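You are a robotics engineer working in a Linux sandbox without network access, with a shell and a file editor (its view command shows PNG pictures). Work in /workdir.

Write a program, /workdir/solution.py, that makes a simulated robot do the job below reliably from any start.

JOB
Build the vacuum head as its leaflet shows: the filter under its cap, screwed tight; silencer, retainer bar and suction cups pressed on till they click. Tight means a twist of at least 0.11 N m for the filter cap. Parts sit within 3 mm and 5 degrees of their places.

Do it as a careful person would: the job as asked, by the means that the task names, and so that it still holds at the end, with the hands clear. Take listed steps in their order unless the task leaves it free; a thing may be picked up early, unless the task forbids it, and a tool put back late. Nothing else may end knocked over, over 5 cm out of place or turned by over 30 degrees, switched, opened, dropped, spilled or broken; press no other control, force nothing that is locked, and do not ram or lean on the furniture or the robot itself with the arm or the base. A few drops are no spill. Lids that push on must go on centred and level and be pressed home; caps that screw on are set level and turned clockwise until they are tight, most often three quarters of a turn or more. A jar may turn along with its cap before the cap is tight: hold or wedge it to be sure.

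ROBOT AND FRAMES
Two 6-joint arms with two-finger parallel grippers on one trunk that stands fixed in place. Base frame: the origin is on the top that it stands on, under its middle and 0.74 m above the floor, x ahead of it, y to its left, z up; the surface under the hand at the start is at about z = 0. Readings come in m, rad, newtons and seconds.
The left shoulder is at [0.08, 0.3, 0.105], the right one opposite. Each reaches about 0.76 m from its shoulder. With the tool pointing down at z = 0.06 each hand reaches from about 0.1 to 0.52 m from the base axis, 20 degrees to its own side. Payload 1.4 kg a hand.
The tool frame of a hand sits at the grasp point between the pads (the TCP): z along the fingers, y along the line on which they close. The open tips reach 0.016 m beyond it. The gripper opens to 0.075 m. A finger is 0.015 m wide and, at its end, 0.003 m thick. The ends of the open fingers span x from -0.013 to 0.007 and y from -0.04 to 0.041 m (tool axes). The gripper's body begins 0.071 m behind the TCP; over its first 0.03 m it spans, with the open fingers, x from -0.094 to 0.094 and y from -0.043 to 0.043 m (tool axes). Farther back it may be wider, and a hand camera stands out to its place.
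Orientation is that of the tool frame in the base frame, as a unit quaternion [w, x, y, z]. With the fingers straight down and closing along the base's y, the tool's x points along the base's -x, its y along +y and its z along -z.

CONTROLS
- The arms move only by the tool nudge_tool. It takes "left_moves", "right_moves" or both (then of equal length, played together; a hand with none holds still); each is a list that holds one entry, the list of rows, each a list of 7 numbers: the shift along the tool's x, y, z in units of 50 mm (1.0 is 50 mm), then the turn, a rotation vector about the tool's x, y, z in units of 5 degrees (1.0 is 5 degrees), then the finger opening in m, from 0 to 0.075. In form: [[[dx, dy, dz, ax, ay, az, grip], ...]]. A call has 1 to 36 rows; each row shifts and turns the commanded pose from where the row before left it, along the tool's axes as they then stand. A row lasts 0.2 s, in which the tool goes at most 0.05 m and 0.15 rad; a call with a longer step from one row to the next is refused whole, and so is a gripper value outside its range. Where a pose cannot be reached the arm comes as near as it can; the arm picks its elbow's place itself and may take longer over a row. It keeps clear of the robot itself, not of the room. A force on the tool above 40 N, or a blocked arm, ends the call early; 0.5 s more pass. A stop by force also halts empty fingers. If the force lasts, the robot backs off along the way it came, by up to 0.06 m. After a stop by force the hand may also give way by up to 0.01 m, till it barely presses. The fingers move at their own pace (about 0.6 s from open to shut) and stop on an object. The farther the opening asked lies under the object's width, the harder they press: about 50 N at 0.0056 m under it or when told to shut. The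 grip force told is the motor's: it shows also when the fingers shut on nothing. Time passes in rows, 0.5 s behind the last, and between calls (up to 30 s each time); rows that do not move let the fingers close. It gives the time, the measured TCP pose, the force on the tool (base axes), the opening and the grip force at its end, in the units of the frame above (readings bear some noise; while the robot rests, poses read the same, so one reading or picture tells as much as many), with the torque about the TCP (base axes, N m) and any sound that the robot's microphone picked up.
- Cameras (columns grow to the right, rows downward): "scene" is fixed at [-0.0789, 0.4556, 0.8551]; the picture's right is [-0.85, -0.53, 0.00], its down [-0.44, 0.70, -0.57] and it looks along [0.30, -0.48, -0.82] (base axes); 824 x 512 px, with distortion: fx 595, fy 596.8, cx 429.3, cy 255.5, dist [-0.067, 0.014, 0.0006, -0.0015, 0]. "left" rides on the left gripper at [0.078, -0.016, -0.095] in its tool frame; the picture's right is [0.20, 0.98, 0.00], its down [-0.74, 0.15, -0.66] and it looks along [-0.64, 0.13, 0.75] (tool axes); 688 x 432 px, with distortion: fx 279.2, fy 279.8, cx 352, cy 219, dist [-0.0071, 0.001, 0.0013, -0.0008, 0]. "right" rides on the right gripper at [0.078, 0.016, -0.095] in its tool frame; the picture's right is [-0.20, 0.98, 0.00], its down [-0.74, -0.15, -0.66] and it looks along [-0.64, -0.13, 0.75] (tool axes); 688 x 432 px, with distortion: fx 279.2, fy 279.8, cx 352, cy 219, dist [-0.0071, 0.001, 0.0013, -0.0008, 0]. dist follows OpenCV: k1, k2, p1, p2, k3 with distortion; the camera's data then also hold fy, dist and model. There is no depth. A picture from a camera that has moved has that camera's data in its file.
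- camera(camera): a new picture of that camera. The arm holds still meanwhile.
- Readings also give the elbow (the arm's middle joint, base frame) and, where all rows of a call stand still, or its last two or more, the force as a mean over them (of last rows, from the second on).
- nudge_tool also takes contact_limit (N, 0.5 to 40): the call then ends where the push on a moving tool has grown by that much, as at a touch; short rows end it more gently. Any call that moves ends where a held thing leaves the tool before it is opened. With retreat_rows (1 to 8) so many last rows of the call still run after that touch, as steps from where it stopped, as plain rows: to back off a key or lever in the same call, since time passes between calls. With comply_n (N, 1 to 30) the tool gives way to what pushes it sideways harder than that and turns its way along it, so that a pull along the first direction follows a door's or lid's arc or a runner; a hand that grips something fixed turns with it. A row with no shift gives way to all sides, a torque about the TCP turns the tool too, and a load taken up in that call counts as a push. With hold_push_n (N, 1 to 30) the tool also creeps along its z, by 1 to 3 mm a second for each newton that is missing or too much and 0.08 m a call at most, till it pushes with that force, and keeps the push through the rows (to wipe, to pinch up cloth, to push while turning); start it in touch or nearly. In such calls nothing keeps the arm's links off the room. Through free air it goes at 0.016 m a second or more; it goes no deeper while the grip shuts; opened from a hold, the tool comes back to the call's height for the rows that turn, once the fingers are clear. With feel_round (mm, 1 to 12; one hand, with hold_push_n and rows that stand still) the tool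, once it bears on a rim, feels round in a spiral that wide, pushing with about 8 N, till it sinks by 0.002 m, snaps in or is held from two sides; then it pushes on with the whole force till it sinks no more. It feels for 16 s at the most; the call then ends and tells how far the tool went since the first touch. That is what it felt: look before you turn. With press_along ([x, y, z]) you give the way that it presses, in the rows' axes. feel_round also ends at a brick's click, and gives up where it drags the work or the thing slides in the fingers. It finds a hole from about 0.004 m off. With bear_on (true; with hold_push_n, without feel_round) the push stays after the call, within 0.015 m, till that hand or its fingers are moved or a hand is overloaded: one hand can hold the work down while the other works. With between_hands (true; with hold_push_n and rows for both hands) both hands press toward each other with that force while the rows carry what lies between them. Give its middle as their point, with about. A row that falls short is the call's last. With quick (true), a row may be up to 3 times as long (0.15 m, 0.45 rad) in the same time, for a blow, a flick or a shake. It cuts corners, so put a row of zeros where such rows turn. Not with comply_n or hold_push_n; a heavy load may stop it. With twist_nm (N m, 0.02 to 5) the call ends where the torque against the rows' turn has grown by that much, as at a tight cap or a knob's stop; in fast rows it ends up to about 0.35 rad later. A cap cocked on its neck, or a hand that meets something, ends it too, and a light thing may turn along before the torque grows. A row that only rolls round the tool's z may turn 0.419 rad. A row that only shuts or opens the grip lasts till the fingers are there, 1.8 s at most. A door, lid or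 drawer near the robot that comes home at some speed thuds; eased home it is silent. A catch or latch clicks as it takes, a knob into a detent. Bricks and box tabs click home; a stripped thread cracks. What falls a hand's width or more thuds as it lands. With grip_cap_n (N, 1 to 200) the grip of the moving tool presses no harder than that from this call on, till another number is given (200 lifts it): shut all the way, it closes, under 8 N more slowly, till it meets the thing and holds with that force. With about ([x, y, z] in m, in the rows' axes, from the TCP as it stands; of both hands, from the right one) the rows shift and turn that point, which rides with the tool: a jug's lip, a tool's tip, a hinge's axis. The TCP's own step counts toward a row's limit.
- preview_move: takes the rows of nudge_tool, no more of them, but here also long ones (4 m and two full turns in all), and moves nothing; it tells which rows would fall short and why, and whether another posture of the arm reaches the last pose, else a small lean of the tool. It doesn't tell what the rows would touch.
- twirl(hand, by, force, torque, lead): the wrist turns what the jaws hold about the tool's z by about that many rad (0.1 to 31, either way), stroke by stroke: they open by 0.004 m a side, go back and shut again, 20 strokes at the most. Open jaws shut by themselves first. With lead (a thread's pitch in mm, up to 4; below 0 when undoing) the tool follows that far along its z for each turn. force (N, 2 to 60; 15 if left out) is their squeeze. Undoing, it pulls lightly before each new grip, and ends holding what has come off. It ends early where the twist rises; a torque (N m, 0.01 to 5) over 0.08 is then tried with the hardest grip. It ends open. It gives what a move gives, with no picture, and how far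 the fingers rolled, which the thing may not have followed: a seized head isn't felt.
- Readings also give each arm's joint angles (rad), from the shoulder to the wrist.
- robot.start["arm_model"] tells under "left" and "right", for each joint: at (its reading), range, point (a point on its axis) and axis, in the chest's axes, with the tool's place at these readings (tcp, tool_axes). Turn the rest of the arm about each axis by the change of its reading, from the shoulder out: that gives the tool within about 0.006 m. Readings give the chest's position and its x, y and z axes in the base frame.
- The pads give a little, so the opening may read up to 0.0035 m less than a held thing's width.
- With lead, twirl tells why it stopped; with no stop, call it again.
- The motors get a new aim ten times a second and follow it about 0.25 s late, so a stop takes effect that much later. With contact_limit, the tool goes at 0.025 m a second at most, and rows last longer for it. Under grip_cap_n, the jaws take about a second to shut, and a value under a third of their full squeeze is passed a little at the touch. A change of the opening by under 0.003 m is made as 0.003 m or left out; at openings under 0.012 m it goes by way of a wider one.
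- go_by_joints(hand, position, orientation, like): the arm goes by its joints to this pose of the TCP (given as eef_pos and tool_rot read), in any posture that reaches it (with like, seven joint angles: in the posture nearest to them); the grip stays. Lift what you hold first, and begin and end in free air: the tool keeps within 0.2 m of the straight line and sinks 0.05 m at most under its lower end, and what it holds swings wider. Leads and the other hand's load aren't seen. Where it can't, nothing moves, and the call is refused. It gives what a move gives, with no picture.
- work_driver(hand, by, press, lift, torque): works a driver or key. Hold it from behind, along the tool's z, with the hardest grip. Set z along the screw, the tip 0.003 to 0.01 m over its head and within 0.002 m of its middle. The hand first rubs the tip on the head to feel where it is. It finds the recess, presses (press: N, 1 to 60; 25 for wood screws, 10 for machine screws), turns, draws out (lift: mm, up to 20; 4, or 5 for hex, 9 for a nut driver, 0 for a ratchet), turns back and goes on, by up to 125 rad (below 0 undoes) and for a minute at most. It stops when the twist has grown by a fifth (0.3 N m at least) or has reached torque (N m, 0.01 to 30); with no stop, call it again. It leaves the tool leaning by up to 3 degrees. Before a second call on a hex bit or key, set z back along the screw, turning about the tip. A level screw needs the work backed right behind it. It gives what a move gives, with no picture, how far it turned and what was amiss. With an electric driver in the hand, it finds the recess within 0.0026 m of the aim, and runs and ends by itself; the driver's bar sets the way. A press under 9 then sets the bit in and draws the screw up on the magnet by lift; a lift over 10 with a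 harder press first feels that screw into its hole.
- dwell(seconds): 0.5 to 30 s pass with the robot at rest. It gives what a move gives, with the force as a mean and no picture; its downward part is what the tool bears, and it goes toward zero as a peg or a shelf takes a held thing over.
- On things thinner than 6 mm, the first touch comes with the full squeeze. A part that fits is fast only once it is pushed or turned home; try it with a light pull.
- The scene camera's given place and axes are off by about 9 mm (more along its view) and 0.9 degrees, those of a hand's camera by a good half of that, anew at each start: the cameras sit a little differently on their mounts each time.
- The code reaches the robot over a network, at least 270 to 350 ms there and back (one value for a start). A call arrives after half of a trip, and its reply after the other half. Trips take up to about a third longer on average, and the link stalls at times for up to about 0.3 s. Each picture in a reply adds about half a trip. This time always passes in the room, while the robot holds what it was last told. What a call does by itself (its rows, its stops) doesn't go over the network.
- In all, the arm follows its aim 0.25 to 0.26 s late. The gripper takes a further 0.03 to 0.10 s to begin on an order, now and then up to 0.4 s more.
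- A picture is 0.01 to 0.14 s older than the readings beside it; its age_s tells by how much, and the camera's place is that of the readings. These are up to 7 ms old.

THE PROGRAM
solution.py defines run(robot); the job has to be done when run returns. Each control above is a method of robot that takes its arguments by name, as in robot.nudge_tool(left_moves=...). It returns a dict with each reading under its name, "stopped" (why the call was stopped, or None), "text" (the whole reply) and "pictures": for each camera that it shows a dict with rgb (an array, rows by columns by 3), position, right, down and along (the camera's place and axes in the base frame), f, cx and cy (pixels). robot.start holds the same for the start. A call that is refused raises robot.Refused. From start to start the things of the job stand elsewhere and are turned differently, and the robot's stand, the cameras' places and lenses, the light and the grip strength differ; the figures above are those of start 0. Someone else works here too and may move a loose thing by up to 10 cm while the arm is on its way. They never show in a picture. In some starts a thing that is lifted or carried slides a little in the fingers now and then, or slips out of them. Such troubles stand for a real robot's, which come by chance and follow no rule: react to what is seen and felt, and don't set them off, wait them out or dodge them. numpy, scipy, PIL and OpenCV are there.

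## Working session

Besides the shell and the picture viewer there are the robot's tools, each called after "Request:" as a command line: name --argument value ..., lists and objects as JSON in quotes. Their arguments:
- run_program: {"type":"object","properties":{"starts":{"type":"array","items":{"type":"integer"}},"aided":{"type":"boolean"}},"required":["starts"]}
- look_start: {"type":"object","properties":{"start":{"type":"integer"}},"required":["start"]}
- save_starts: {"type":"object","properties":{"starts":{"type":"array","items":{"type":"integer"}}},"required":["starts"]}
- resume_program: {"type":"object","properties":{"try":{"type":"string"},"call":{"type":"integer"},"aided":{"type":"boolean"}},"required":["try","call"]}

Start 0 reads:
time: 0.0
left_eef_pos: [0.3995, 0.2977, 0.1133]
left_tool_rot: [0.003, -0.001, 1.0, -0.002]
left_ft_force: [0.2, 1.0, -0.7]
left_ft_torque: [0.02, -0.03, 0.0]
left_gripper_width: 0.0751
left_gripper_force: 0.1
left_joint angles: [0.005, 0.429, 0.0, 1.347, 1.358, 1.567, 0.007]
left_elbow: [0.1902, 0.2989, 0.3453]
right_eef_pos: [0.3983, -0.2978, 0.1309]
right_tool_rot: [0.0, 0.001, 1.0, 0.002]
right_ft_force: [-0.6, -1.1, 0.8]
right_ft_torque: [-0.01, 0.02, -0.01]
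right_gripper_width: 0.0751
right_gripper_force: 0.0
right_joint angles: [0.003, 0.436, 0.0, 1.269, 1.436, 1.567, 0.005]
right_elbow: [0.1911, -0.299, 0.3442]
chest position: [-0.0001, 0.0001, 0.105]
chest axes: [[1.0, 0.0, 0.0], [0.0, 1.0, 0.0], [0.0, 0.0, 1.0]]
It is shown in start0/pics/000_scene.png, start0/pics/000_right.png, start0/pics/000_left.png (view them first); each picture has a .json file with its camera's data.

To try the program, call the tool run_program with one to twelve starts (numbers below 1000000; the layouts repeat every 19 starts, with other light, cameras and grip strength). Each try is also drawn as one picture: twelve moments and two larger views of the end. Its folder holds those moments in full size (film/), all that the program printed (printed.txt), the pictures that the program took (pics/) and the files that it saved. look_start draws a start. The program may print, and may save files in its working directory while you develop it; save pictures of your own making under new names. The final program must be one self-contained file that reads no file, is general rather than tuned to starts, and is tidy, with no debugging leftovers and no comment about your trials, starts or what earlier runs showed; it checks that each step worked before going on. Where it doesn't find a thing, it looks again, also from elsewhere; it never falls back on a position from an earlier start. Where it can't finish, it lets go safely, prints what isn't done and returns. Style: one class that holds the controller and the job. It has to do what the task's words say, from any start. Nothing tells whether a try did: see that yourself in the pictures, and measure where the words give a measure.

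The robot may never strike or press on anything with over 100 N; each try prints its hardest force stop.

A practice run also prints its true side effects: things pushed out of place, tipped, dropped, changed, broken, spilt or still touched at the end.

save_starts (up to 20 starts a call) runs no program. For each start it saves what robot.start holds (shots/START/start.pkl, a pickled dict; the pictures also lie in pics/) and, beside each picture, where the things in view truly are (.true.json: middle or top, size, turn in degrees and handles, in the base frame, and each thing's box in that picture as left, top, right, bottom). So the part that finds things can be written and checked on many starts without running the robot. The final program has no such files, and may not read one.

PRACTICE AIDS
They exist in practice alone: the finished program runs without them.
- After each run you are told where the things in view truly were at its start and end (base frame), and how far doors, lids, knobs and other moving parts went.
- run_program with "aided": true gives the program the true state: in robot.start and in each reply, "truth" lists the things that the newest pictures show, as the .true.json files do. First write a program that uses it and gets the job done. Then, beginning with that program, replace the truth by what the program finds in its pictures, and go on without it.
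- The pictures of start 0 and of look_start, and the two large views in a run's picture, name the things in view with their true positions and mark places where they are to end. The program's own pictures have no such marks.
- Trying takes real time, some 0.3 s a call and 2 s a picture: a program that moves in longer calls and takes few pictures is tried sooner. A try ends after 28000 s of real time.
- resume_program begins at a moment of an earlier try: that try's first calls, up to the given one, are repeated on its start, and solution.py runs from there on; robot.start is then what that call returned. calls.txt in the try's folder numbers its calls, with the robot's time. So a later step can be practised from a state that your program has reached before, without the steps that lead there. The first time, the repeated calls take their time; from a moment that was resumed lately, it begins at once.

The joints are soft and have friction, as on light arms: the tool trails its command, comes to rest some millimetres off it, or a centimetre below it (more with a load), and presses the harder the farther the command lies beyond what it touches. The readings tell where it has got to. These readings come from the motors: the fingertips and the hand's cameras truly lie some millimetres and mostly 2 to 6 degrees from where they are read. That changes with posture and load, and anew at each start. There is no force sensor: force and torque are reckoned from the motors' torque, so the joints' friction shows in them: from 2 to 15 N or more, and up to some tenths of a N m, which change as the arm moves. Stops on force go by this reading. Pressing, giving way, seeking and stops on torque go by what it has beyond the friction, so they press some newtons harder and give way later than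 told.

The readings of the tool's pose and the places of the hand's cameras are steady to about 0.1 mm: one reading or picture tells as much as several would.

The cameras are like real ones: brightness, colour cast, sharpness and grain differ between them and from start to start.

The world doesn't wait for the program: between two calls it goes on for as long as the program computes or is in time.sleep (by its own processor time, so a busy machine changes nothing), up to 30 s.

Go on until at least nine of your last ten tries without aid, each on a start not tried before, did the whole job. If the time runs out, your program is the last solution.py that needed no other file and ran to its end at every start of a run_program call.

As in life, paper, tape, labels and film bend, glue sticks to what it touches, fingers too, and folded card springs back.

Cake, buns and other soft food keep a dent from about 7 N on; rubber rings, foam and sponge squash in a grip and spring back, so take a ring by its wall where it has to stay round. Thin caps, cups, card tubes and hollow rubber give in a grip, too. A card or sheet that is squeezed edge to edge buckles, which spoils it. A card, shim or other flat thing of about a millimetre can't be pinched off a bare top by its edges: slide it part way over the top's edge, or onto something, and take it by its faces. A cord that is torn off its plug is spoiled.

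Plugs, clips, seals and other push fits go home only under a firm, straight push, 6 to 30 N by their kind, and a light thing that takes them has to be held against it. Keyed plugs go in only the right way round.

```bash
cd /workdir; ls -laR . | head -50; cat start0/pics/*.json; nproc; free -g; python3 -c "import cv2, scipy, numpy; print(cv2.__version__, scipy.__version__, numpy.__version__)"; pip list 2>/dev/null
```

```text
.:
total 16
drwxr-xr-x  4 agent agent 4096 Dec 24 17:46 .
drwxr-xr-x 22 root  root  4096 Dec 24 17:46 ..
drwxr-xr-x  2 agent agent 4096 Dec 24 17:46 pics
drwxr-xr-x  3 agent agent 4096 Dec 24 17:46 start0

./pics:
total 8
drwxr-xr-x 2 agent agent 4096 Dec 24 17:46 .
drwxr-xr-x 4 agent agent 4096 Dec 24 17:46 ..

./start0:
total 12
drwxr-xr-x 3 agent agent 4096 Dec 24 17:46 .
drwxr-xr-x 4 agent agent 4096 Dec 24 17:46 ..
drwxr-xr-x 2 agent agent 4096 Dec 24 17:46 pics

./start0/pics:
total 1276
drwxr-xr-x 2 agent agent   4096 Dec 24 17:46 .
drwxr-xr-x 3 agent agent   4096 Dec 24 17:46 ..
-rw-r--r-- 1 agent agent    275 Jan  1  1970 000_left.json
-rw-r--r-- 1 agent agent 329780 Jan  1  1970 000_left.png
-rw-r--r-- 1 agent agent    277 Jan  1  1970 000_right.json
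-rw-r--r-- 1 agent agent 377037 Jan  1  1970 000_right.png
-rw-r--r-- 1 agent agent    274 Jan  1  1970 000_scene.json
-rw-r--r-- 1 agent agent 572685 Jan  1  1970 000_scene.png
{"position": [0.3211, 0.2806, 0.2073], "right": [-0.2051, 0.9787, -0.0043], "down": [0.734, 0.1567, 0.6608], "along": [0.6474, 0.1324, -0.7505], "f": 279.2, "cx": 352.0, "cy": 219.0, "fy": 279.8, "dist": [-0.0071, 0.001, 0.0013, -0.0008, 0], "model": "radial", "age_s": 0.03}{"position": [0.3195, -0.2822, 0.2254], "right": [0.2041, 0.979, 0.0028], "down": [0.7387, -0.1559, 0.6558], "along": [0.6423, -0.1318, -0.7551], "f": 279.2, "cx": 352.0, "cy": 219.0, "fy": 279.8, "dist": [-0.0071, 0.001, 0.0013, -0.0008, 0], "model": "radial", "age_s": 0.046}{"position": [-0.0789, 0.4556, 0.8551], "right": [-0.848, -0.5301, 0.0], "down": [-0.4357, 0.697, -0.5696], "along": [0.3019, -0.483, -0.8219], "f": 595.0, "cx": 429.3, "cy": 255.5, "fy": 596.8, "dist": [-0.067, 0.014, 0.0006, -0.0015, 0], "model": "radial", "age_s": 0.083}2
               total        used        free      shared  buff/cache   available
Mem:               3           0           3           0           0           3
Swap:              0           0           0
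4.12.0 1.16.1 2.3.5
```

View /workdir/start0/pics/000_scene.png

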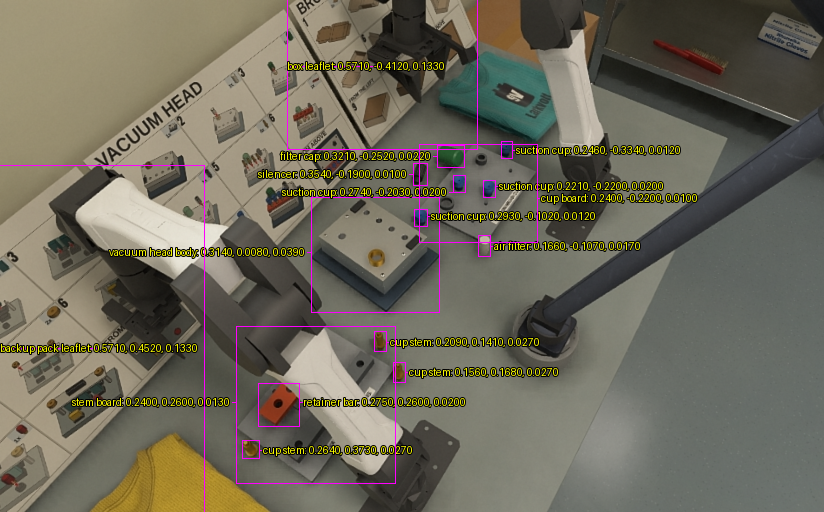

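View /workdir/start0/pics/000_right.png

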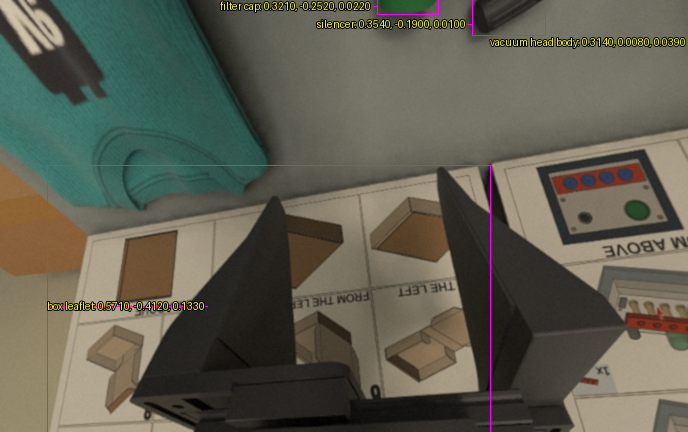

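View /workdir/start0/pics/000_left.png

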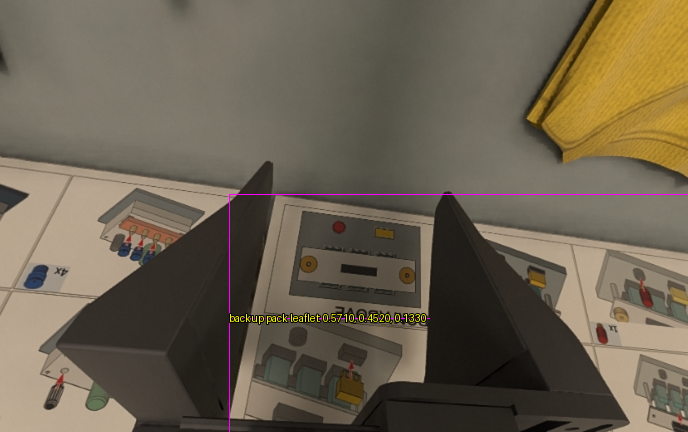

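Request:
save_starts --starts '[0,1,2,3,4,5,6,7,8,9,10,11,12,13,14,15,16,17,18]'

```text
shots/0: start.pkl, pics/000_scene.true.json, pics/000_right.true.json, pics/000_left.true.json
shots/1: start.pkl, pics/000_scene.true.json, pics/000_right.true.json, pics/000_left.true.json
shots/2: start.pkl, pics/000_scene.true.json, pics/000_right.true.json, pics/000_left.true.json
shots/3: start.pkl, pics/000_scene.true.json, pics/000_right.true.json, pics/000_left.true.json
shots/4: start.pkl, pics/000_scene.true.json, pics/000_right.true.json, pics/000_left.true.json
shots/5: start.pkl, pics/000_scene.true.json, pics/000_right.true.json, pics/000_left.true.json
shots/6: start.pkl, pics/000_scene.true.json, pics/000_right.true.json, pics/000_left.true.json
shots/7: start.pkl, pics/000_scene.true.json, pics/000_right.true.json, pics/000_left.true.json
shots/8: start.pkl, pics/000_scene.true.json, pics/000_right.true.json, pics/000_left.true.json
shots/9: start.pkl, pics/000_scene.true.json, pics/000_right.true.json, pics/000_left.true.json
shots/10: start.pkl, pics/000_scene.true.json, pics/000_right.true.json, pics/000_left.true.json
shots/11: start.pkl, pics/000_scene.true.json, pics/000_right.true.json, pics/000_left.true.json
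shots/12: start.pkl, pics/000_scene.true.json, pics/000_right.true.json, pics/000_left.true.json
shots/13: start.pkl, pics/000_scene.true.json, pics/000_right.true.json, pics/000_left.true.json
shots/14: start.pkl, pics/000_scene.true.json, pics/000_right.true.json, pics/000_left.true.json
shots/15: start.pkl, pics/000_scene.true.json, pics/000_right.true.json, pics/000_left.true.json
shots/16: start.pkl, pics/000_scene.true.json, pics/000_right.true.json, pics/000_left.true.json
shots/17: start.pkl, pics/000_scene.true.json, pics/000_right.true.json, pics/000_left.true.json
shots/18: start.pkl, pics/000_scene.true.json, pics/000_right.true.json, pics/000_left.true.json
```

Request:
look_start --start 1

```text
time: 0.0
left_eef_pos: [0.3984, 0.2981, 0.1316]
left_tool_rot: [0.001, -0.002, 1.0, -0.001]
left_ft_force: [0.1, -0.3, 0.6]
left_ft_torque: [-0.01, -0.01, -0.03]
left_gripper_width: 0.075
left_gripper_force: 0.1
left_joint angles: [0.003, 0.435, 0.0, 1.267, 1.438, 1.569, 0.007]
left_elbow: [0.1909, 0.299, 0.344]
right_eef_pos: [0.3973, -0.2978, 0.1311]
right_tool_rot: [-0.002, 0.001, 1.0, 0.002]
right_ft_force: [-0.4, -0.2, -0.1]
right_ft_torque: [0.0, 0.02, 0.0]
right_gripper_width: 0.075
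right_gripper_force: 0.0
right_joint angles: [0.003, 0.435, 0.0, 1.269, 1.44, 1.567, 0.007]
right_elbow: [0.191, -0.299, 0.3439]
chest position: [0.0, 0.0, 0.105]
chest axes: [[1.0, 0.0, 0.0], [0.0, 1.0, 0.0], [0.0, 0.0, 1.0]]
pictures: runs/002_start1/pics/000_scene.png, runs/002_start1/pics/000_right.png, runs/002_start1/pics/000_left.png
```

```bash
cd /workdir; ls shots/0 shots/0/pics; python3 -c "
import json
for c in ['scene','right','left']:
    d=json.load(open(f'shots/0/pics/000_{c}.true.json'))
    print(c)
    if isinstance(d,list):
        for e in d: print(e)
    else: print(json.dumps(d))
import pickle
s=pickle.load(open('shots/0/start.pkl','rb'))
for k,v in s.items():
    if k!='pictures': print(k,v)
print({k:(v if k!='rgb' else v.shape) for k,v in s['pictures']['scene'].items()})
"
```

```text
shots/0:
pics
start.pkl

shots/0/pics:
000_left.json
000_left.png
000_left.true.json
000_right.json
000_right.png
000_right.true.json
000_scene.json
000_scene.png
000_scene.true.json
scene
{"time_s": 0.0, "things": [{"name": "vacuum head body", "centre": [0.314, 0.008, 0.039], "size": [0.17, 0.14, 0.077], "yaw": -6.0, "tilt": 0, "foot_top_z": [0.0, 0.077], "box": [311, 197, 439, 312]}, {"name": "cup stem", "centre": [0.156, 0.168, 0.027], "size": [0.017, 0.017, 0.053], "yaw": -162.0, "tilt": 0, "foot_top_z": [0.0, 0.053], "box": [393, 362, 405, 382]}, {"name": "cup stem", "centre": [0.264, 0.373, 0.027], "size": [0.017, 0.017, 0.053], "yaw": -146.0, "tilt": 0, "foot_top_z": [0.0, 0.053], "box": [242, 440, 259, 458]}, {"name": "cup stem", "centre": [0.209, 0.141, 0.027], "size": [0.017, 0.017, 0.053], "yaw": 53.0, "tilt": 0, "foot_top_z": [0.0, 0.053], "box": [374, 331, 386, 351]}, {"name": "air filter", "centre": [0.166, -0.107, 0.017], "size": [0.018, 0.018, 0.034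], "yaw": 59.0, "tilt": 0, "foot_top_z": [0.0, 0.034], "box": [478, 235, 490, 256]}, {"name": "retainer bar", "centre": [0.275, 0.26, 0.02], "size": [0.134, 0.032, 0.011], "yaw": -90.0, "tilt": 0, "foot_top_z": [0.014, 0.025], "box": [258, 383, 299, 426]}, {"name": "suction cup", "centre": [0.246, -0.334, 0.012], "size": [0.021, 0.021, 0.024], "yaw": 97.0, "tilt": 0, "foot_top_z": [0.0, 0.024], "box": [501, 141, 512, 158]}, {"name": "suction cup", "centre": [0.293, -0.102, 0.012], "size": [0.021, 0.021, 0.024], "yaw": -73.0, "tilt": 0, "foot_top_z": [0.0, 0.024], "box": [414, 209, 427, 226]}, {"name": "suction cup", "centre": [0.221, -0.22, 0.02], "size": [0.021, 0.021, 0.024], "yaw": -141.0, "tilt": 0, "foot_top_z": [0.008, 0.032], "box": [483, 180, 495, 197]}, {"name": "suction cup", "centre": [0.274, -0.203, 0.02], "size": [0.021, 0.021, 0.024], "yaw": 91.0, "tilt": 0, "foot_top_z": [0.008, 0.032], "box": [453, 175, 465, 192]}, {"name": "filter cap", "centre": [0.321, -0.252, 0.022], "size": [0.034, 0.034, 0.041], "yaw": -3.0, "tilt": 73, "foot_top_z": [0.0, 0.045], "box": [437, 145, 464, 167]}, {"name": "silencer", "centre": [0.354, -0.19, 0.01], "size": [0.02, 0.02, 0.045], "yaw": -161.0, "tilt": 90, "foot_top_z": [-0.002, 0.022], "box": [413, 163, 427, 185]}, {"name": "stem board", "centre": [0.24, 0.26, 0.013], "size": [0.2, 0.14, 0.026], "yaw": -90.0, "tilt": 0, "foot_top_z": [0.0, 0.026], "box": [236, 326, 395, 483]}, {"name": "box leaflet", "centre": [0.571, -0.412, 0.133], "size": [0.42, 0.193, 0.265], "yaw": -90.0, "tilt": 0, "foot_top_z": [0.0, 0.265], "box": [287, -21, 477, 149]}, {"name": "cup board", "centre": [0.24, -0.22, 0.01], "size": [0.2, 0.14, 0.02], "yaw": -90.0, "tilt": 0, "foot_top_z": [0.0, 0.02], "box": [419, 144, 537, 242]}, {"name": "backup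 pack leaflet", "centre": [0.571, 0.452, 0.133], "size": [0.42, 0.193, 0.265], "yaw": -90.0, "tilt": 0, "foot_top_z": [0.0, 0.265], "box": [-8, 165, 204, 530]}]}
right
{"time_s": 0.0, "things": [{"name": "vacuum head body", "centre": [0.314, 0.008, 0.039], "size": [0.17, 0.14, 0.077], "yaw": -6.0, "tilt": 0, "foot_top_z": [0.0, 0.077], "box": [700, 8, 705, 18]}, {"name": "cup stem", "centre": [0.156, 0.168, 0.027], "size": [0.017, 0.017, 0.053], "yaw": -162.0, "tilt": 0, "foot_top_z": [0.0, 0.053]}, {"name": "cup stem", "centre": [0.264, 0.373, 0.027], "size": [0.017, 0.017, 0.053], "yaw": -146.0, "tilt": 0, "foot_top_z": [0.0, 0.053]}, {"name": "cup stem", "centre": [0.209, 0.141, 0.027], "size": [0.017, 0.017, 0.053], "yaw": 53.0, "tilt": 0, "foot_top_z": [0.0, 0.053]}, {"name": "air filter", "centre": [0.166, -0.107, 0.017], "size": [0.018, 0.018, 0.034], "yaw": 59.0, "tilt": 0, "foot_top_z": [0.0, 0.034]}, {"name": "retainer bar", "centre": [0.275, 0.26, 0.02], "size": [0.134, 0.032, 0.011], "yaw": -90.0, "tilt": 0, "foot_top_z": [0.014, 0.025]}, {"name": "suction cup", "centre": [0.246, -0.334, 0.012], "size": [0.021, 0.021, 0.024], "yaw": 97.0, "tilt": 0, "foot_top_z": [0.0, 0.024]}, {"name": "suction cup", "centre": [0.293, -0.102, 0.012], "size": [0.021, 0.021, 0.024], "yaw": -73.0, "tilt": 0, "foot_top_z": [0.0, 0.024]}, {"name": "suction cup", "centre": [0.221, -0.22, 0.02], "size": [0.021, 0.021, 0.024], "yaw": -141.0, "tilt": 0, "foot_top_z": [0.008, 0.032]}, {"name": "suction cup", "centre": [0.274, -0.203, 0.02], "size": [0.021, 0.021, 0.024], "yaw": 91.0, "tilt": 0, "foot_top_z": [0.008, 0.032]}, {"name": "filter cap", "centre": [0.321, -0.252, 0.022], "size": [0.034, 0.034, 0.041], "yaw": -3.0, "tilt": 73, "foot_top_z": [0.0, 0.045], "box": [377, -6, 438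, 14]}, {"name": "silencer", "centre": [0.354, -0.19, 0.01], "size": [0.02, 0.02, 0.045], "yaw": -161.0, "tilt": 90, "foot_top_z": [-0.002, 0.022], "box": [472, -5, 545, 35]}, {"name": "stem board", "centre": [0.24, 0.26, 0.013], "size": [0.2, 0.14, 0.026], "yaw": -90.0, "tilt": 0, "foot_top_z": [0.0, 0.026]}, {"name": "box leaflet", "centre": [0.571, -0.412, 0.133], "size": [0.42, 0.193, 0.265], "yaw": -90.0, "tilt": 0, "foot_top_z": [0.0, 0.265], "box": [47, 165, 490, 445]}, {"name": "cup board", "centre": [0.24, -0.22, 0.01], "size": [0.2, 0.14, 0.02], "yaw": -90.0, "tilt": 0, "foot_top_z": [0.0, 0.02]}, {"name": "backup pack leaflet", "centre": [0.571, 0.452, 0.133], "size": [0.42, 0.193, 0.265], "yaw": -90.0, "tilt": 0, "foot_top_z": [0.0, 0.265]}]}
left
{"time_s": 0.0, "things": [{"name": "vacuum head body", "centre": [0.314, 0.008, 0.039], "size": [0.17, 0.14, 0.077], "yaw": -6.0, "tilt": 0, "foot_top_z": [0.0, 0.077]}, {"name": "cup stem", "centre": [0.156, 0.168, 0.027], "size": [0.017, 0.017, 0.053], "yaw": -162.0, "tilt": 0, "foot_top_z": [0.0, 0.053]}, {"name": "cup stem", "centre": [0.264, 0.373, 0.027], "size": [0.017, 0.017, 0.053], "yaw": -146.0, "tilt": 0, "foot_top_z": [0.0, 0.053]}, {"name": "cup stem", "centre": [0.209, 0.141, 0.027], "size": [0.017, 0.017, 0.053], "yaw": 53.0, "tilt": 0, "foot_top_z": [0.0, 0.053]}, {"name": "air filter", "centre": [0.166, -0.107, 0.017], "size": [0.018, 0.018, 0.034], "yaw": 59.0, "tilt": 0, "foot_top_z": [0.0, 0.034]}, {"name": "retainer bar", "centre": [0.275, 0.26, 0.02], "size": [0.134, 0.032, 0.011], "yaw": -90.0, "tilt": 0, "foot_top_z": [0.014, 0.025]}, {"name": "suction cup", "centre": [0.246, -0.334, 0.012], "size": [0.021, 0.021, 0.024], "yaw": 97.0, "tilt": 0, "foot_top_z": [0.0, 0.024]}, {"name": "suction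 cup", "centre": [0.293, -0.102, 0.012], "size": [0.021, 0.021, 0.024], "yaw": -73.0, "tilt": 0, "foot_top_z": [0.0, 0.024]}, {"name": "suction cup", "centre": [0.221, -0.22, 0.02], "size": [0.021, 0.021, 0.024], "yaw": -141.0, "tilt": 0, "foot_top_z": [0.008, 0.032]}, {"name": "suction cup", "centre": [0.274, -0.203, 0.02], "size": [0.021, 0.021, 0.024], "yaw": 91.0, "tilt": 0, "foot_top_z": [0.008, 0.032]}, {"name": "filter cap", "centre": [0.321, -0.252, 0.022], "size": [0.034, 0.034, 0.041], "yaw": -3.0, "tilt": 73, "foot_top_z": [0.0, 0.045]}, {"name": "silencer", "centre": [0.354, -0.19, 0.01], "size": [0.02, 0.02, 0.045], "yaw": -161.0, "tilt": 90, "foot_top_z": [-0.002, 0.022]}, {"name": "stem board", "centre": [0.24, 0.26, 0.013], "size": [0.2, 0.14, 0.026], "yaw": -90.0, "tilt": 0, "foot_top_z": [0.0, 0.026]}, {"name": "box leaflet", "centre": [0.571, -0.412, 0.133], "size": [0.42, 0.193, 0.265], "yaw": -90.0, "tilt": 0, "foot_top_z": [0.0, 0.265]}, {"name": "cup board", "centre": [0.24, -0.22, 0.01], "size": [0.2, 0.14, 0.02], "yaw": -90.0, "tilt": 0, "foot_top_z": [0.0, 0.02]}, {"name": "backup pack leaflet", "centre": [0.571, 0.452, 0.133], "size": [0.42, 0.193, 0.265], "yaw": -90.0, "tilt": 0, "foot_top_z": [0.0, 0.265], "box": [229, 194, 706, 445]}]}
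stopped None
text time: 0.0
left_eef_pos: [0.3995, 0.2977, 0.1133]
left_tool_rot: [0.003, -0.001, 1.0, -0.002]
left_ft_force: [0.2, 1.0, -0.7]
left_ft_torque: [0.02, -0.03, 0.0]
left_gripper_width: 0.0751
left_gripper_force: 0.1
left_joint angles: [0.005, 0.429, 0.0, 1.347, 1.358, 1.567, 0.007]
left_elbow: [0.1902, 0.2989, 0.3453]
right_eef_pos: [0.3983, -0.2978, 0.1309]
right_tool_rot: [0.0, 0.001, 1.0, 0.002]
right_ft_force: [-0.6, -1.1, 0.8]
right_ft_torque: [-0.01, 0.02, -0.01]
right_gripper_width: 0.0751
right_gripper_force: 0.0
right_joint angles: [0.003, 0.436, 0.0, 1.269, 1.436, 1.567, 0.005]
right_elbow: [0.1911, -0.299, 0.3442]
chest position: [-0.0001, 0.0001, 0.105]
chest axes: [[1.0, 0.0, 0.0], [0.0, 1.0, 0.0], [0.0, 0.0, 1.0]]
time 0.0
left_eef_pos [0.3995, 0.2977, 0.1133]
left_tool_rot [0.003, -0.001, 1.0, -0.002]
left_ft_force [0.2, 1.0, -0.7]
left_ft_torque [0.02, -0.03, 0.0]
left_gripper_width 0.0751
left_gripper_force 0.1
left_joint angles [0.005, 0.429, 0.0, 1.347, 1.358, 1.567, 0.007]
left_elbow [0.1902, 0.2989, 0.3453]
right_eef_pos [0.3983, -0.2978, 0.1309]
right_tool_rot [0.0, 0.001, 1.0, 0.002]
right_ft_force [-0.6, -1.1, 0.8]
right_ft_torque [-0.01, 0.02, -0.01]
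right_gripper_width 0.0751
right_gripper_force 0.0
right_joint angles [0.003, 0.436, 0.0, 1.269, 1.436, 1.567, 0.005]
right_elbow [0.1911, -0.299, 0.3442]
chest position [-0.0001, 0.0001, 0.105]
chest axes [[1.0, 0.0, 0.0], [0.0, 1.0, 0.0], [0.0, 0.0, 1.0]]
arm_model {'left': {'at': [0.00436, 0.429, 0.0, 1.34739, 1.35787, 1.56748, 0.00611], 'range': [[-2.58309, 3.01942], [-1.53589, 2.05949], [0.0, 0.0], [0.03491, 3.05433], [-1.53589, 1.53589], [0.03491, 3.10669], [-2.05949, 2.05949]], 'point': [[0.06, 0.3, -0.0409], [0.08, 0.2999, 0.0], [0.08, 0.2999, 0.0], [0.1898, 0.2994, 0.2401], [0.4419, 0.2983, 0.2488], [0.4819, 0.2982, 0.1751], [0.4427, 0.2982, 0.1395]], 'axis': [[0.0, 0.0, -1.0], [0.0044, 1.0, 0.0], [0.0, 0.0, 0.0], [0.0044, 1.0, 0.0], [0.0044, 1.0, 0.0], [1.0, -0.0044, 0.0072], [-0.0072, 0.0034, 1.0]], 'slides': [False, False, False, False, False, False, False], 'tcp': [0.3996, 0.2977, 0.0082], 'tool_axes': [[-1.0, -0.0018, -0.0072], [-0.0018, 1.0, -0.0034], [0.0072, -0.0034, -1.0]]}, 'right': {'at': [0.00419, 0.43563, 0.0, 1.26885, 1.43676, 1.568, 0.00593], 'range': [[-2.58309, 3.01942], [-1.53589, 2.05949], [0.0, 0.0], [0.03491, 3.05433], [-1.53589, 1.53589], [0.03491, 3.10669], [-2.05949, 2.05949]], 'point': [[0.06, -0.3, -0.0409], [0.08, -0.2999, 0.0], [0.08, -0.2999, 0.0], [0.1914, -0.2994, 0.2394], [0.4422, -0.2984, 0.2662], [0.4817, -0.2982, 0.1922], [0.4422, -0.2983, 0.1569]], 'axis': [[0.0, 0.0, 1.0], [-0.0042, 1.0, 0.0], [0.0, 0.0, 0.0], [-0.0042, 1.0, 0.0], [-0.0042, 1.0, 0.0], [-1.0, -0.0042, -0.0004], [0.0004, 0.0028, -1.0]], 'slides': [False, False, False, False, False, False, False], 'tcp': [0.3983, -0.2979, 0.0259], 'tool_axes': [[-1.0, 0.0017, -0.0004], [0.0017, 1.0, 0.0028], [0.0004, 0.0028, -1.0]]}}
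{'position': array([-0.0789,  0.4556,  0.8551]), 'right': array([-0.848 , -0.5301,  0.    ]), 'down': array([-0.4357,  0.697 , -0.5696]), 'along': array([ 0.3019, -0.483 , -0.8219]), 'f': 595.0, 'cx': 429.3, 'cy': 255.5, 'fy': 596.8, 'dist': array([-0.067 ,  0.014 ,  0.0006, -0.0015,  0.    ]), 'model': 'radial', 'age_s': 0.083, 'rgb': (512, 824, 3)}
```

View /workdir/runs/002_start1/pics/000_scene.png

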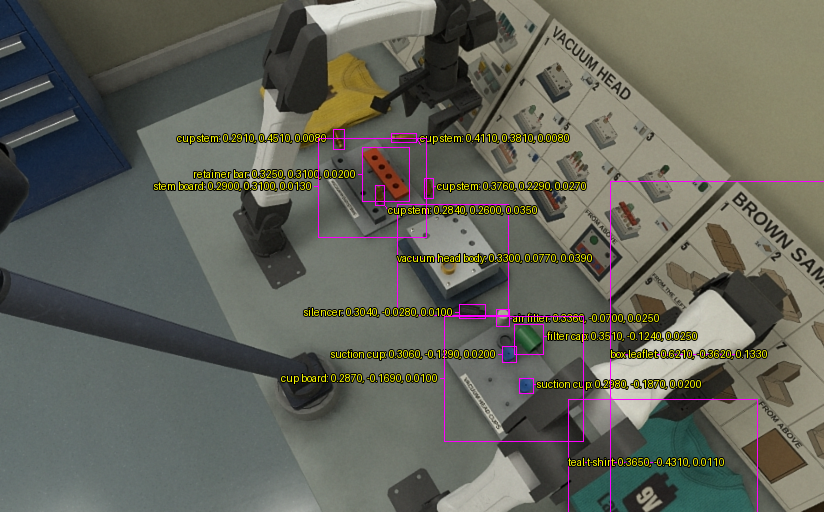

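View /workdir/shots/0/pics/000_scene.png

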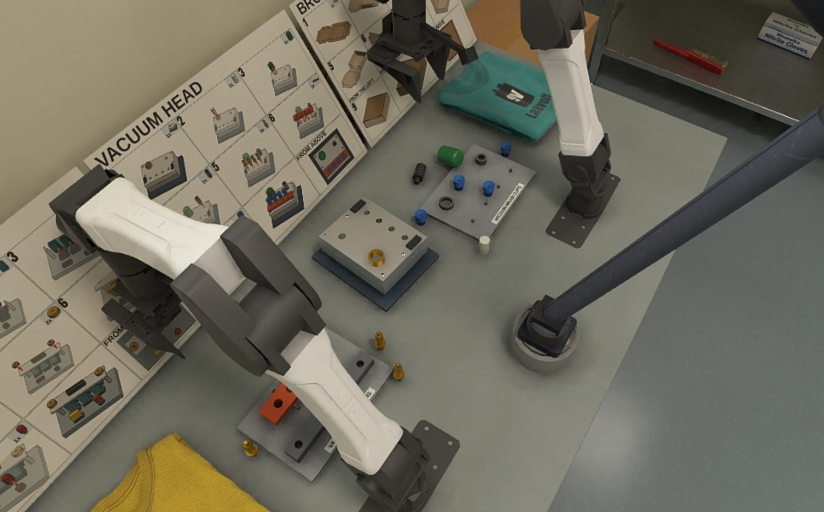

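```bash
cd /workdir; python3 -c "
import json,pickle
for s in range(19):
    d=json.load(open(f'shots/{s}/pics/000_scene.true.json'))
    st=pickle.load(open(f'shots/{s}/start.pkl','rb'))
    print('==',s, st['pictures']['scene']['position'], st['pictures']['scene']['f'], st['left_eef_pos'], st['right_eef_pos'], st['chest position'])
    for e in sorted(d['things'],key=lambda e:e['name']):
        if 'leaflet' in e['name']: continue
        print('   ',e['name'],e['centre'],e['yaw'],e['tilt'],e['foot_top_z'])
" > survey.txt; wc survey.txt; head -150 survey.txt
```

```text
  29  273 1807 survey.txt
== 0 [-0.0789  0.4556  0.8551] 595.0 [0.3995, 0.2977, 0.1133] [0.3983, -0.2978, 0.1309] [-0.0001, 0.0001, 0.105]
    air filter [0.166, -0.107, 0.017] 59.0 0 [0.0, 0.034]
    cup board [0.24, -0.22, 0.01] -90.0 0 [0.0, 0.02]
    cup stem [0.156, 0.168, 0.027] -162.0 0 [0.0, 0.053]
    cup stem [0.264, 0.373, 0.027] -146.0 0 [0.0, 0.053]
    cup stem [0.209, 0.141, 0.027] 53.0 0 [0.0, 0.053]
    filter cap [0.321, -0.252, 0.022] -3.0 73 [0.0, 0.045]
    retainer bar [0.275, 0.26, 0.02] -90.0 0 [0.014, 0.025]
    silencer [0.354, -0.19, 0.01] -161.0 90 [-0.002, 0.022]
    stem board [0.24, 0.26, 0.013] -90.0 0 [0.0, 0.026]
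    suction cup [0.246, -0.334, 0.012] 97.0 0 [0.0, 0.024]
    suction cup [0.293, -0.102, 0.012] -73.0 0 [0.0, 0.024]
    suction cup [0.221, -0.22, 0.02] -141.0 0 [0.008, 0.032]
    suction cup [0.274, -0.203, 0.02] 91.0 0 [0.008, 0.032]
    vacuum head body [0.314, 0.008, 0.039] -6.0 0 [0.0, 0.077]
== 1 [ 0.022  -0.3276  0.9056] 557.3 [0.3984, 0.2981, 0.1316] [0.3973, -0.2978, 0.1311] [0.0, 0.0, 0.105]
    air filter [0.336, -0.07, 0.025] 27.0 0 [0.008, 0.042]
    cup board [0.287, -0.169, 0.01] -90.0 0 [0.0, 0.02]
    cup stem [0.291, 0.451, 0.008] -12.0 90 [-0.002, 0.019]
    cup stem [0.411, 0.381, 0.008] 68.0 96 [-0.007, 0.022]
    cup stem [0.376, 0.229, 0.027] -148.0 0 [0.0, 0.053]
    cup stem [0.284, 0.26, 0.035] -145.0 0 [0.008, 0.061]
    filter cap [0.351, -0.124, 0.025] -163.0 90 [0.008, 0.042]
    retainer bar [0.325, 0.31, 0.02] -90.0 0 [0.014, 0.025]
    silencer [0.304, -0.028, 0.01] 45.0 90 [-0.003, 0.022]
    stem board [0.29, 0.31, 0.013] -90.0 0 [0.0, 0.026]
    suction cup [0.306, -0.129, 0.02] -74.0 0 [0.008, 0.032]
    suction cup [0.298, -0.187, 0.02] -32.0 0 [0.008, 0.032]
    suction cup [0.382, -0.26, 0.012] -137.0 0 [0.0, 0.024]Traceback (most recent call last):
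  File "<string>", line 9, in <module>
    print('   ',e['name'],e['centre'],e['yaw'],e['tilt'],e['foot_top_z'])
                                      ~^^^^^^^
KeyError: 'yaw'
```

```bash
cd /workdir; mkdir -p tmp; python3 -c "
import cv2,numpy as np
for k,rng in enumerate([range(1,7),range(7,13),range(13,19)]):
    ims=[cv2.imread(f'shots/{s}/pics/000_scene.png') for s in rng]
    for s,im in zip(rng,ims): cv2.putText(im,str(s),(5,25),0,1,(0,0,255),2)
    print([i.shape for i in ims])
    cv2.imwrite(f'tmp/m{k}.png',np.vstack([np.hstack(ims[i:i+2]) for i in (0,2,4)]))
"
```

```text
[(512, 824, 3), (512, 824, 3), (512, 824, 3), (512, 824, 3), (512, 824, 3), (512, 824, 3)]
[(512, 824, 3), (512, 824, 3), (512, 824, 3), (512, 824, 3), (512, 824, 3), (512, 824, 3)]
[(512, 824, 3), (512, 824, 3), (512, 824, 3), (512, 824, 3), (512, 824, 3), (512, 824, 3)]
```

```bash
cd /workdir; python3 -c "
import json,pickle
for s in range(19):
    d=json.load(open(f'shots/{s}/pics/000_scene.true.json'))
    st=pickle.load(open(f'shots/{s}/start.pkl','rb'))
    print('==',s, st['pictures']['scene']['position'], st['pictures']['scene']['f'])
    out={}
    for e in sorted(d['things'],key=lambda e:e['name']):
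        if 'leaflet' in e['name'] or 'shirt' in e['name']: continue
        c=e['centre']
        out.setdefault(e['name'],[]).append('(%d,%d,%d y%s t%s)'%(c[0]*1000,c[1]*1000,c[2]*1000,int(e.get('yaw',999)),e.get('tilt')))
    print('  '+' | '.join(k.split()[-1]+' '+' '.join(v) for k,v in out.items()))
" > survey.txt; cat survey.txt
```

```text
== 0 [-0.0789  0.4556  0.8551] 595.0
  filter (166,-107,17 y59 t0) | board (240,-220,10 y-90 t0) | stem (156,168,27 y-162 t0) (264,373,27 y-146 t0) (209,141,27 y53 t0) | cap (321,-252,22 y-3 t73) | bar (275,260,20 y-90 t0) | silencer (354,-190,10 y-161 t90) | board (240,260,13 y-90 t0) | cup (246,-334,12 y97 t0) (293,-102,12 y-73 t0) (221,-220,20 y-141 t0) (274,-203,20 y91 t0) | body (314,8,39 y-6 t0)
== 1 [ 0.022  -0.3276  0.9056] 557.3
  filter (336,-70,25 y27 t0) | board (287,-169,10 y-90 t0) | stem (291,451,8 y-12 t90) (411,381,8 y68 t96) (376,229,27 y-148 t0) (284,260,35 y-145 t0) | cap (351,-124,25 y-163 t90) | bar (325,310,20 y-90 t0) | silencer (304,-28,10 y45 t90) | board (290,310,13 y-90 t0) | cup (306,-129,20 y-74 t0) (298,-187,20 y-32 t0) (382,-260,12 y-137 t0) | body (330,77,39 y88 t0)
== 2 [-0.0826  0.399   0.8287] 662.0
  filter (288,-142,25 y60 t0) | board (282,-225,10 y-85 t0) | stem (260,119,8 y-3 t96) (200,156,27 y12 t0) (307,162,35 y63 t0) (344,363,27 y179 t0) | cap (270,-219,25 y-151 t90) | bar (335,254,20 y-90 t0) | silencer (348,-269,18 y-143 t90) | board (300,254,13 y-90 t0) | cup (372,-209,12 y-24 t0) (226,-100,12 y-180 t0) (386,-163,12 y-78 t180) (267,-272,20 y161 t0) | body (344,24,39 y167 t0)
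== 3 [-0.3121 -0.4252  0.6234] 662.0
  filter (209,-156,25 y-80 t0) | stem (328,248,27 y167 t0) (309,476,27 y147 t0) (337,327,8 y115 t96) (242,264,35 y-29 t0) | cap (354,-198,17 y26 t90) | bar (250,355,20 y-89 t0) | silencer (346,-86,10 y20 t90) | board (215,355,13 y-89 t0) | cup (271,-32,20 y28 t0) (271,-98,20 y-3 t0) (301,-142,20 y125 t0) (149,-27,12 y-75 t0) | body (263,135,39 y173 t0)
== 4 [-0.1658 -0.439   0.7628] 587.4
  filter (356,-335,17 y-51 t0) | board (290,-220,10 y-90 t0) | stem (366,278,27 y-96 t0) (257,298,37 y90 t0) (257,250,37 y90 t0) (257,202,37 y90 t0) | cap (341,-197,25 y160 t90) | bar (320,274,20 y-90 t0) | silencer (305,-85,10 y-86 t90) | board (285,274,13 y-90 t0) | cup (296,-195,20 y96 t0) (225,-102,12 y32 t0) (306,-334,12 y-98 t0) (264,-309,20 y-92 t0) | body (305,37,39 y135 t0)
== 5 [-0.0881 -0.4629  0.7318] 544.8
  filter (280,-31,25 y-116 t0) | stem (329,478,27 y21 t0) (216,241,27 y99 t0) (326,240,27 y88 t0) (323,389,25 y91 t58) | cap (353,-253,16 y-66 t90) | bar (345,364,20 y-99 t0) | silencer (279,-275,10 y84 t90) | board (309,368,13 y-97 t0) | cup (337,-2,12 y-58 t0) (207,-6,12 y44 t0) (380,-49,12 y168 t0) (279,-147,20 y1 t0) | body (314,120,39 y-84 t0)
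== 6 [-0.0784  0.6497  1.1667] 662.0
  filter (346,-159,25 y90 t0) | board (290,-220,10 y-90 t0) | stem (326,379,27 y101 t0) (283,297,35 y16 t0) (371,257,27 y165 t0) | cap (260,-259,24 y90 t90) | bar (325,260,20 y-90 t0) | silencer (322,-81,10 y-38 t90) | board (290,260,13 y-90 t0) | cup (287,-155,20 y-168 t0) (231,-127,20 y-105 t0) (359,-329,12 y-4 t0) (380,-205,12 y59 t0) | body (266,51,39 y-16 t0)
== 7 [-0.1853  0.4224  0.7555] 591.8
  filter (256,-201,17 y20 t0) | board (290,-320,10 y-90 t0) | stem (365,104,27 y26 t0) (210,56,27 y-76 t0) (280,173,35 y-50 t0) | cap (395,-331,21 y10 t180) | bar (314,167,20 y-86 t0) | silencer (347,-262,18 y-176 t90) | board (279,165,13 y-86 t0) | cup (302,-199,12 y-56 t0) (372,-410,12 y-94 t0) (314,-328,20 y8 t0) (257,-280,20 y-39 t0) | body (266,-74,39 y-96 t0)
== 8 [-0.049  -0.0478  0.9806] 588.4
  filter (283,-87,9 y180 t90) | board (290,-220,10 y-90 t0) | stem (382,366,27 y13 t0) (347,169,27 y148 t0) (368,214,27 y-77 t0) (283,183,35 y-12 t0) | cap (391,-232,21 y-14 t180) | bar (336,264,20 y-110 t0) | silencer (386,-201,10 y124 t90) | board (303,276,13 y-110 t0) | cup (263,-280,20 y17 t0) (335,-337,12 y-3 t0) (262,-244,20 y90 t0) (286,-337,12 y-179 t0) | body (373,18,39 y-71 t0)
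== 9 [-0.1628  0.5857  1.1998] 662.0
  filter (371,-107,17 y161 t0) | board (290,-220,10 y-90 t0) | stem (354,282,27 y-141 t0) (303,376,27 y-2 t0) (357,236,27 y-68 t0) (335,353,35 y25 t0) | cap (387,-250,16 y-80 t90) | bar (314,254,20 y-88 t0) | silencer (339,-336,10 y-95 t90) | board (279,252,13 y-88 t0) | cup (293,-192,20 y113 t0) (310,-94,10 y-111 t89) (259,-341,12 y77 t0) (403,-151,12 y119 t180) | body (353,9,39 y172 t0)
== 10 [-0.1886  0.7125  1.1209] 662.0
  filter (378,-321,17 y113 t0) | board (290,-220,10 y-90 t0) | stem (198,167,27 y-159 t0) (327,345,20 y56 t66) (351,137,8 y-126 t96) (295,397,8 y-12 t96) | cap (418,-245,17 y-16 t90) | bar (320,258,20 y-96 t0) | silencer (216,-101,10 y82 t90) | board (285,262,13 y-96 t0) | cup (323,-219,20 y41 t0) (278,-144,20 y-148 t0) (266,-310,20 y-117 t0) (361,-80,12 y-137 t180) | body (346,15,39 y-18 t0)
== 11 [ 0.0747 -0.0535  1.0215] 662.0
  filter (255,-205,25 y-26 t0) | board (290,-170,10 y-90 t0) | stem (305,336,26 y-104 t57) (358,206,27 y84 t0) (261,288,37 y85 t0) (318,214,35 y117 t0) | cap (322,-170,29 y90 t0) | bar (327,305,20 y-97 t0) | silencer (343,-317,10 y121 t90) | board (291,309,13 y-95 t0) | cup (373,-215,12 y150 t0) (380,-79,12 y15 t0) (442,-291,12 y82 t0) (262,-242,20 y90 t0) | body (369,54,39 y14 t0)
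== 12 [-0.1415  0.4079  0.7965] 662.0
  filter (276,-297,25 y90 t0) | board (240,-320,10 y-90 t0) | stem (243,176,37 y57 t0) (171,50,8 y139 t96) | cap (335,-334,16 y13 t90) | bar (310,161,20 y-126 t0) | silencer (345,-244,10 y-13 t90) | board (279,181,13 y-123 t0) | cup (203,-201,12 y67 t0) (228,-441,12 y80 t0) (246,-222,20 y87 t0) (208,-332,20 y111 t0) | body (232,-91,39 y0 t0)
== 13 [-0.0669  0.7672  1.0606] 662.0
  filter (280,-291,25 y74 t0) | board (240,-270,10 y-90 t0) | stem (182,97,27 y93 t0) (293,259,27 y-42 t0) (270,317,35 y29 t0) | cap (149,-161,17 y86 t90) | bar (244,223,20 y-99 t0) | silencer (309,-385,10 y30 t90) | board (210,229,13 y-99 t0) | cup (206,-180,20 y126 t0) (328,-209,12 y77 t0) (307,-151,12 y101 t0) (239,-304,20 y-160 t0) | body (205,-27,39 y86 t0)
== 14 [-0.1003  0.7523  1.0106] 662.0
  filter (375,-405,17 y145 t0) | board (290,-320,10 y-90 t0) | stem (380,188,27 y30 t0) (325,253,35 y-146 t0) (274,269,27 y-7 t0) | cap (270,-375,25 y55 t90) | bar (337,154,20 y-93 t0) | silencer (399,-188,10 y-159 t90) | board (302,156,13 y-93 t0) | cup (351,-345,20 y89 t0) (318,-203,12 y-89 t0) (279,-278,20 y27 t0) (287,-442,12 y57 t0) | body (360,-68,39 y10 t0)
== 15 [-0.3074 -0.4698  0.6177] 662.0
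  filter (250,-65,25 y-163 t0) | stem (293,245,27 y-165 t0) (303,466,27 y-93 t0) (221,253,27 y71 t0) | cap (236,-146,25 y-177 t90) | bar (275,360,20 y-90 t0) | silencer (272,-184,32 y90 t0) | board (240,360,13 y-90 t0) | cup (127,-3,12 y-127 t180) (246,-24,20 y139 t0) (304,0,12 y151 t0) (332,-153,12 y-50 t0) | body (206,128,39 y88 t0)
== 16 [-0.5553 -0.8583  1.224 ] 662.0
  filter (379,-262,17 y-11 t0) | board (290,-220,10 y-90 t0) | stem (377,297,27 y-72 t0) (295,358,35 y-3 t0) (372,189,27 y-149 t0) (247,153,27 y-149 t0) | cap (304,-211,25 y133 t90) | bar (325,260,20 y-90 t0) | silencer (356,-186,18 y-156 t90) | board (290,260,13 y-90 t0) | cup (253,-340,12 y149 t0) (359,-308,20 y-123 t0) (199,-127,12 y110 t0) | body (369,8,39 y-143 t0)
== 17 [-0.174  -0.7239  1.0457] 662.0
  filter (272,-308,25 y98 t0) | board (290,-220,10 y-90 t0) | stem (260,378,27 y-75 t0) (377,144,27 y40 t0) (318,142,27 y-58 t0) (319,369,27 y-67 t0) | cap (388,-327,17 y-75 t90) | bar (325,260,20 y-90 t0) | silencer (381,-234,10 y130 t90) | board (290,260,13 y-90 t0) | cup (199,-121,12 y161 t0) (285,-261,20 y-92 t0) (348,-340,12 y71 t0) | body (343,1,39 y-150 t0)
== 18 [-0.0023  0.5069  0.8376] 618.8
  filter (202,-97,9 y0 t90) | stem (276,306,27 y-84 t0) (192,164,35 y-145 t0) (143,111,8 y177 t96) | cap (411,-195,17 y-2 t90) | bar (225,260,20 y-90 t0) | silencer (203,-197,18 y-162 t90) | board (190,260,13 y-90 t0) | cup (223,-246,20 y115 t0) (236,-335,12 y-77 t0) (122,-111,12 y-139 t0) (177,-268,20 y-80 t0) | body (172,10,39 y-173 t0)
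```

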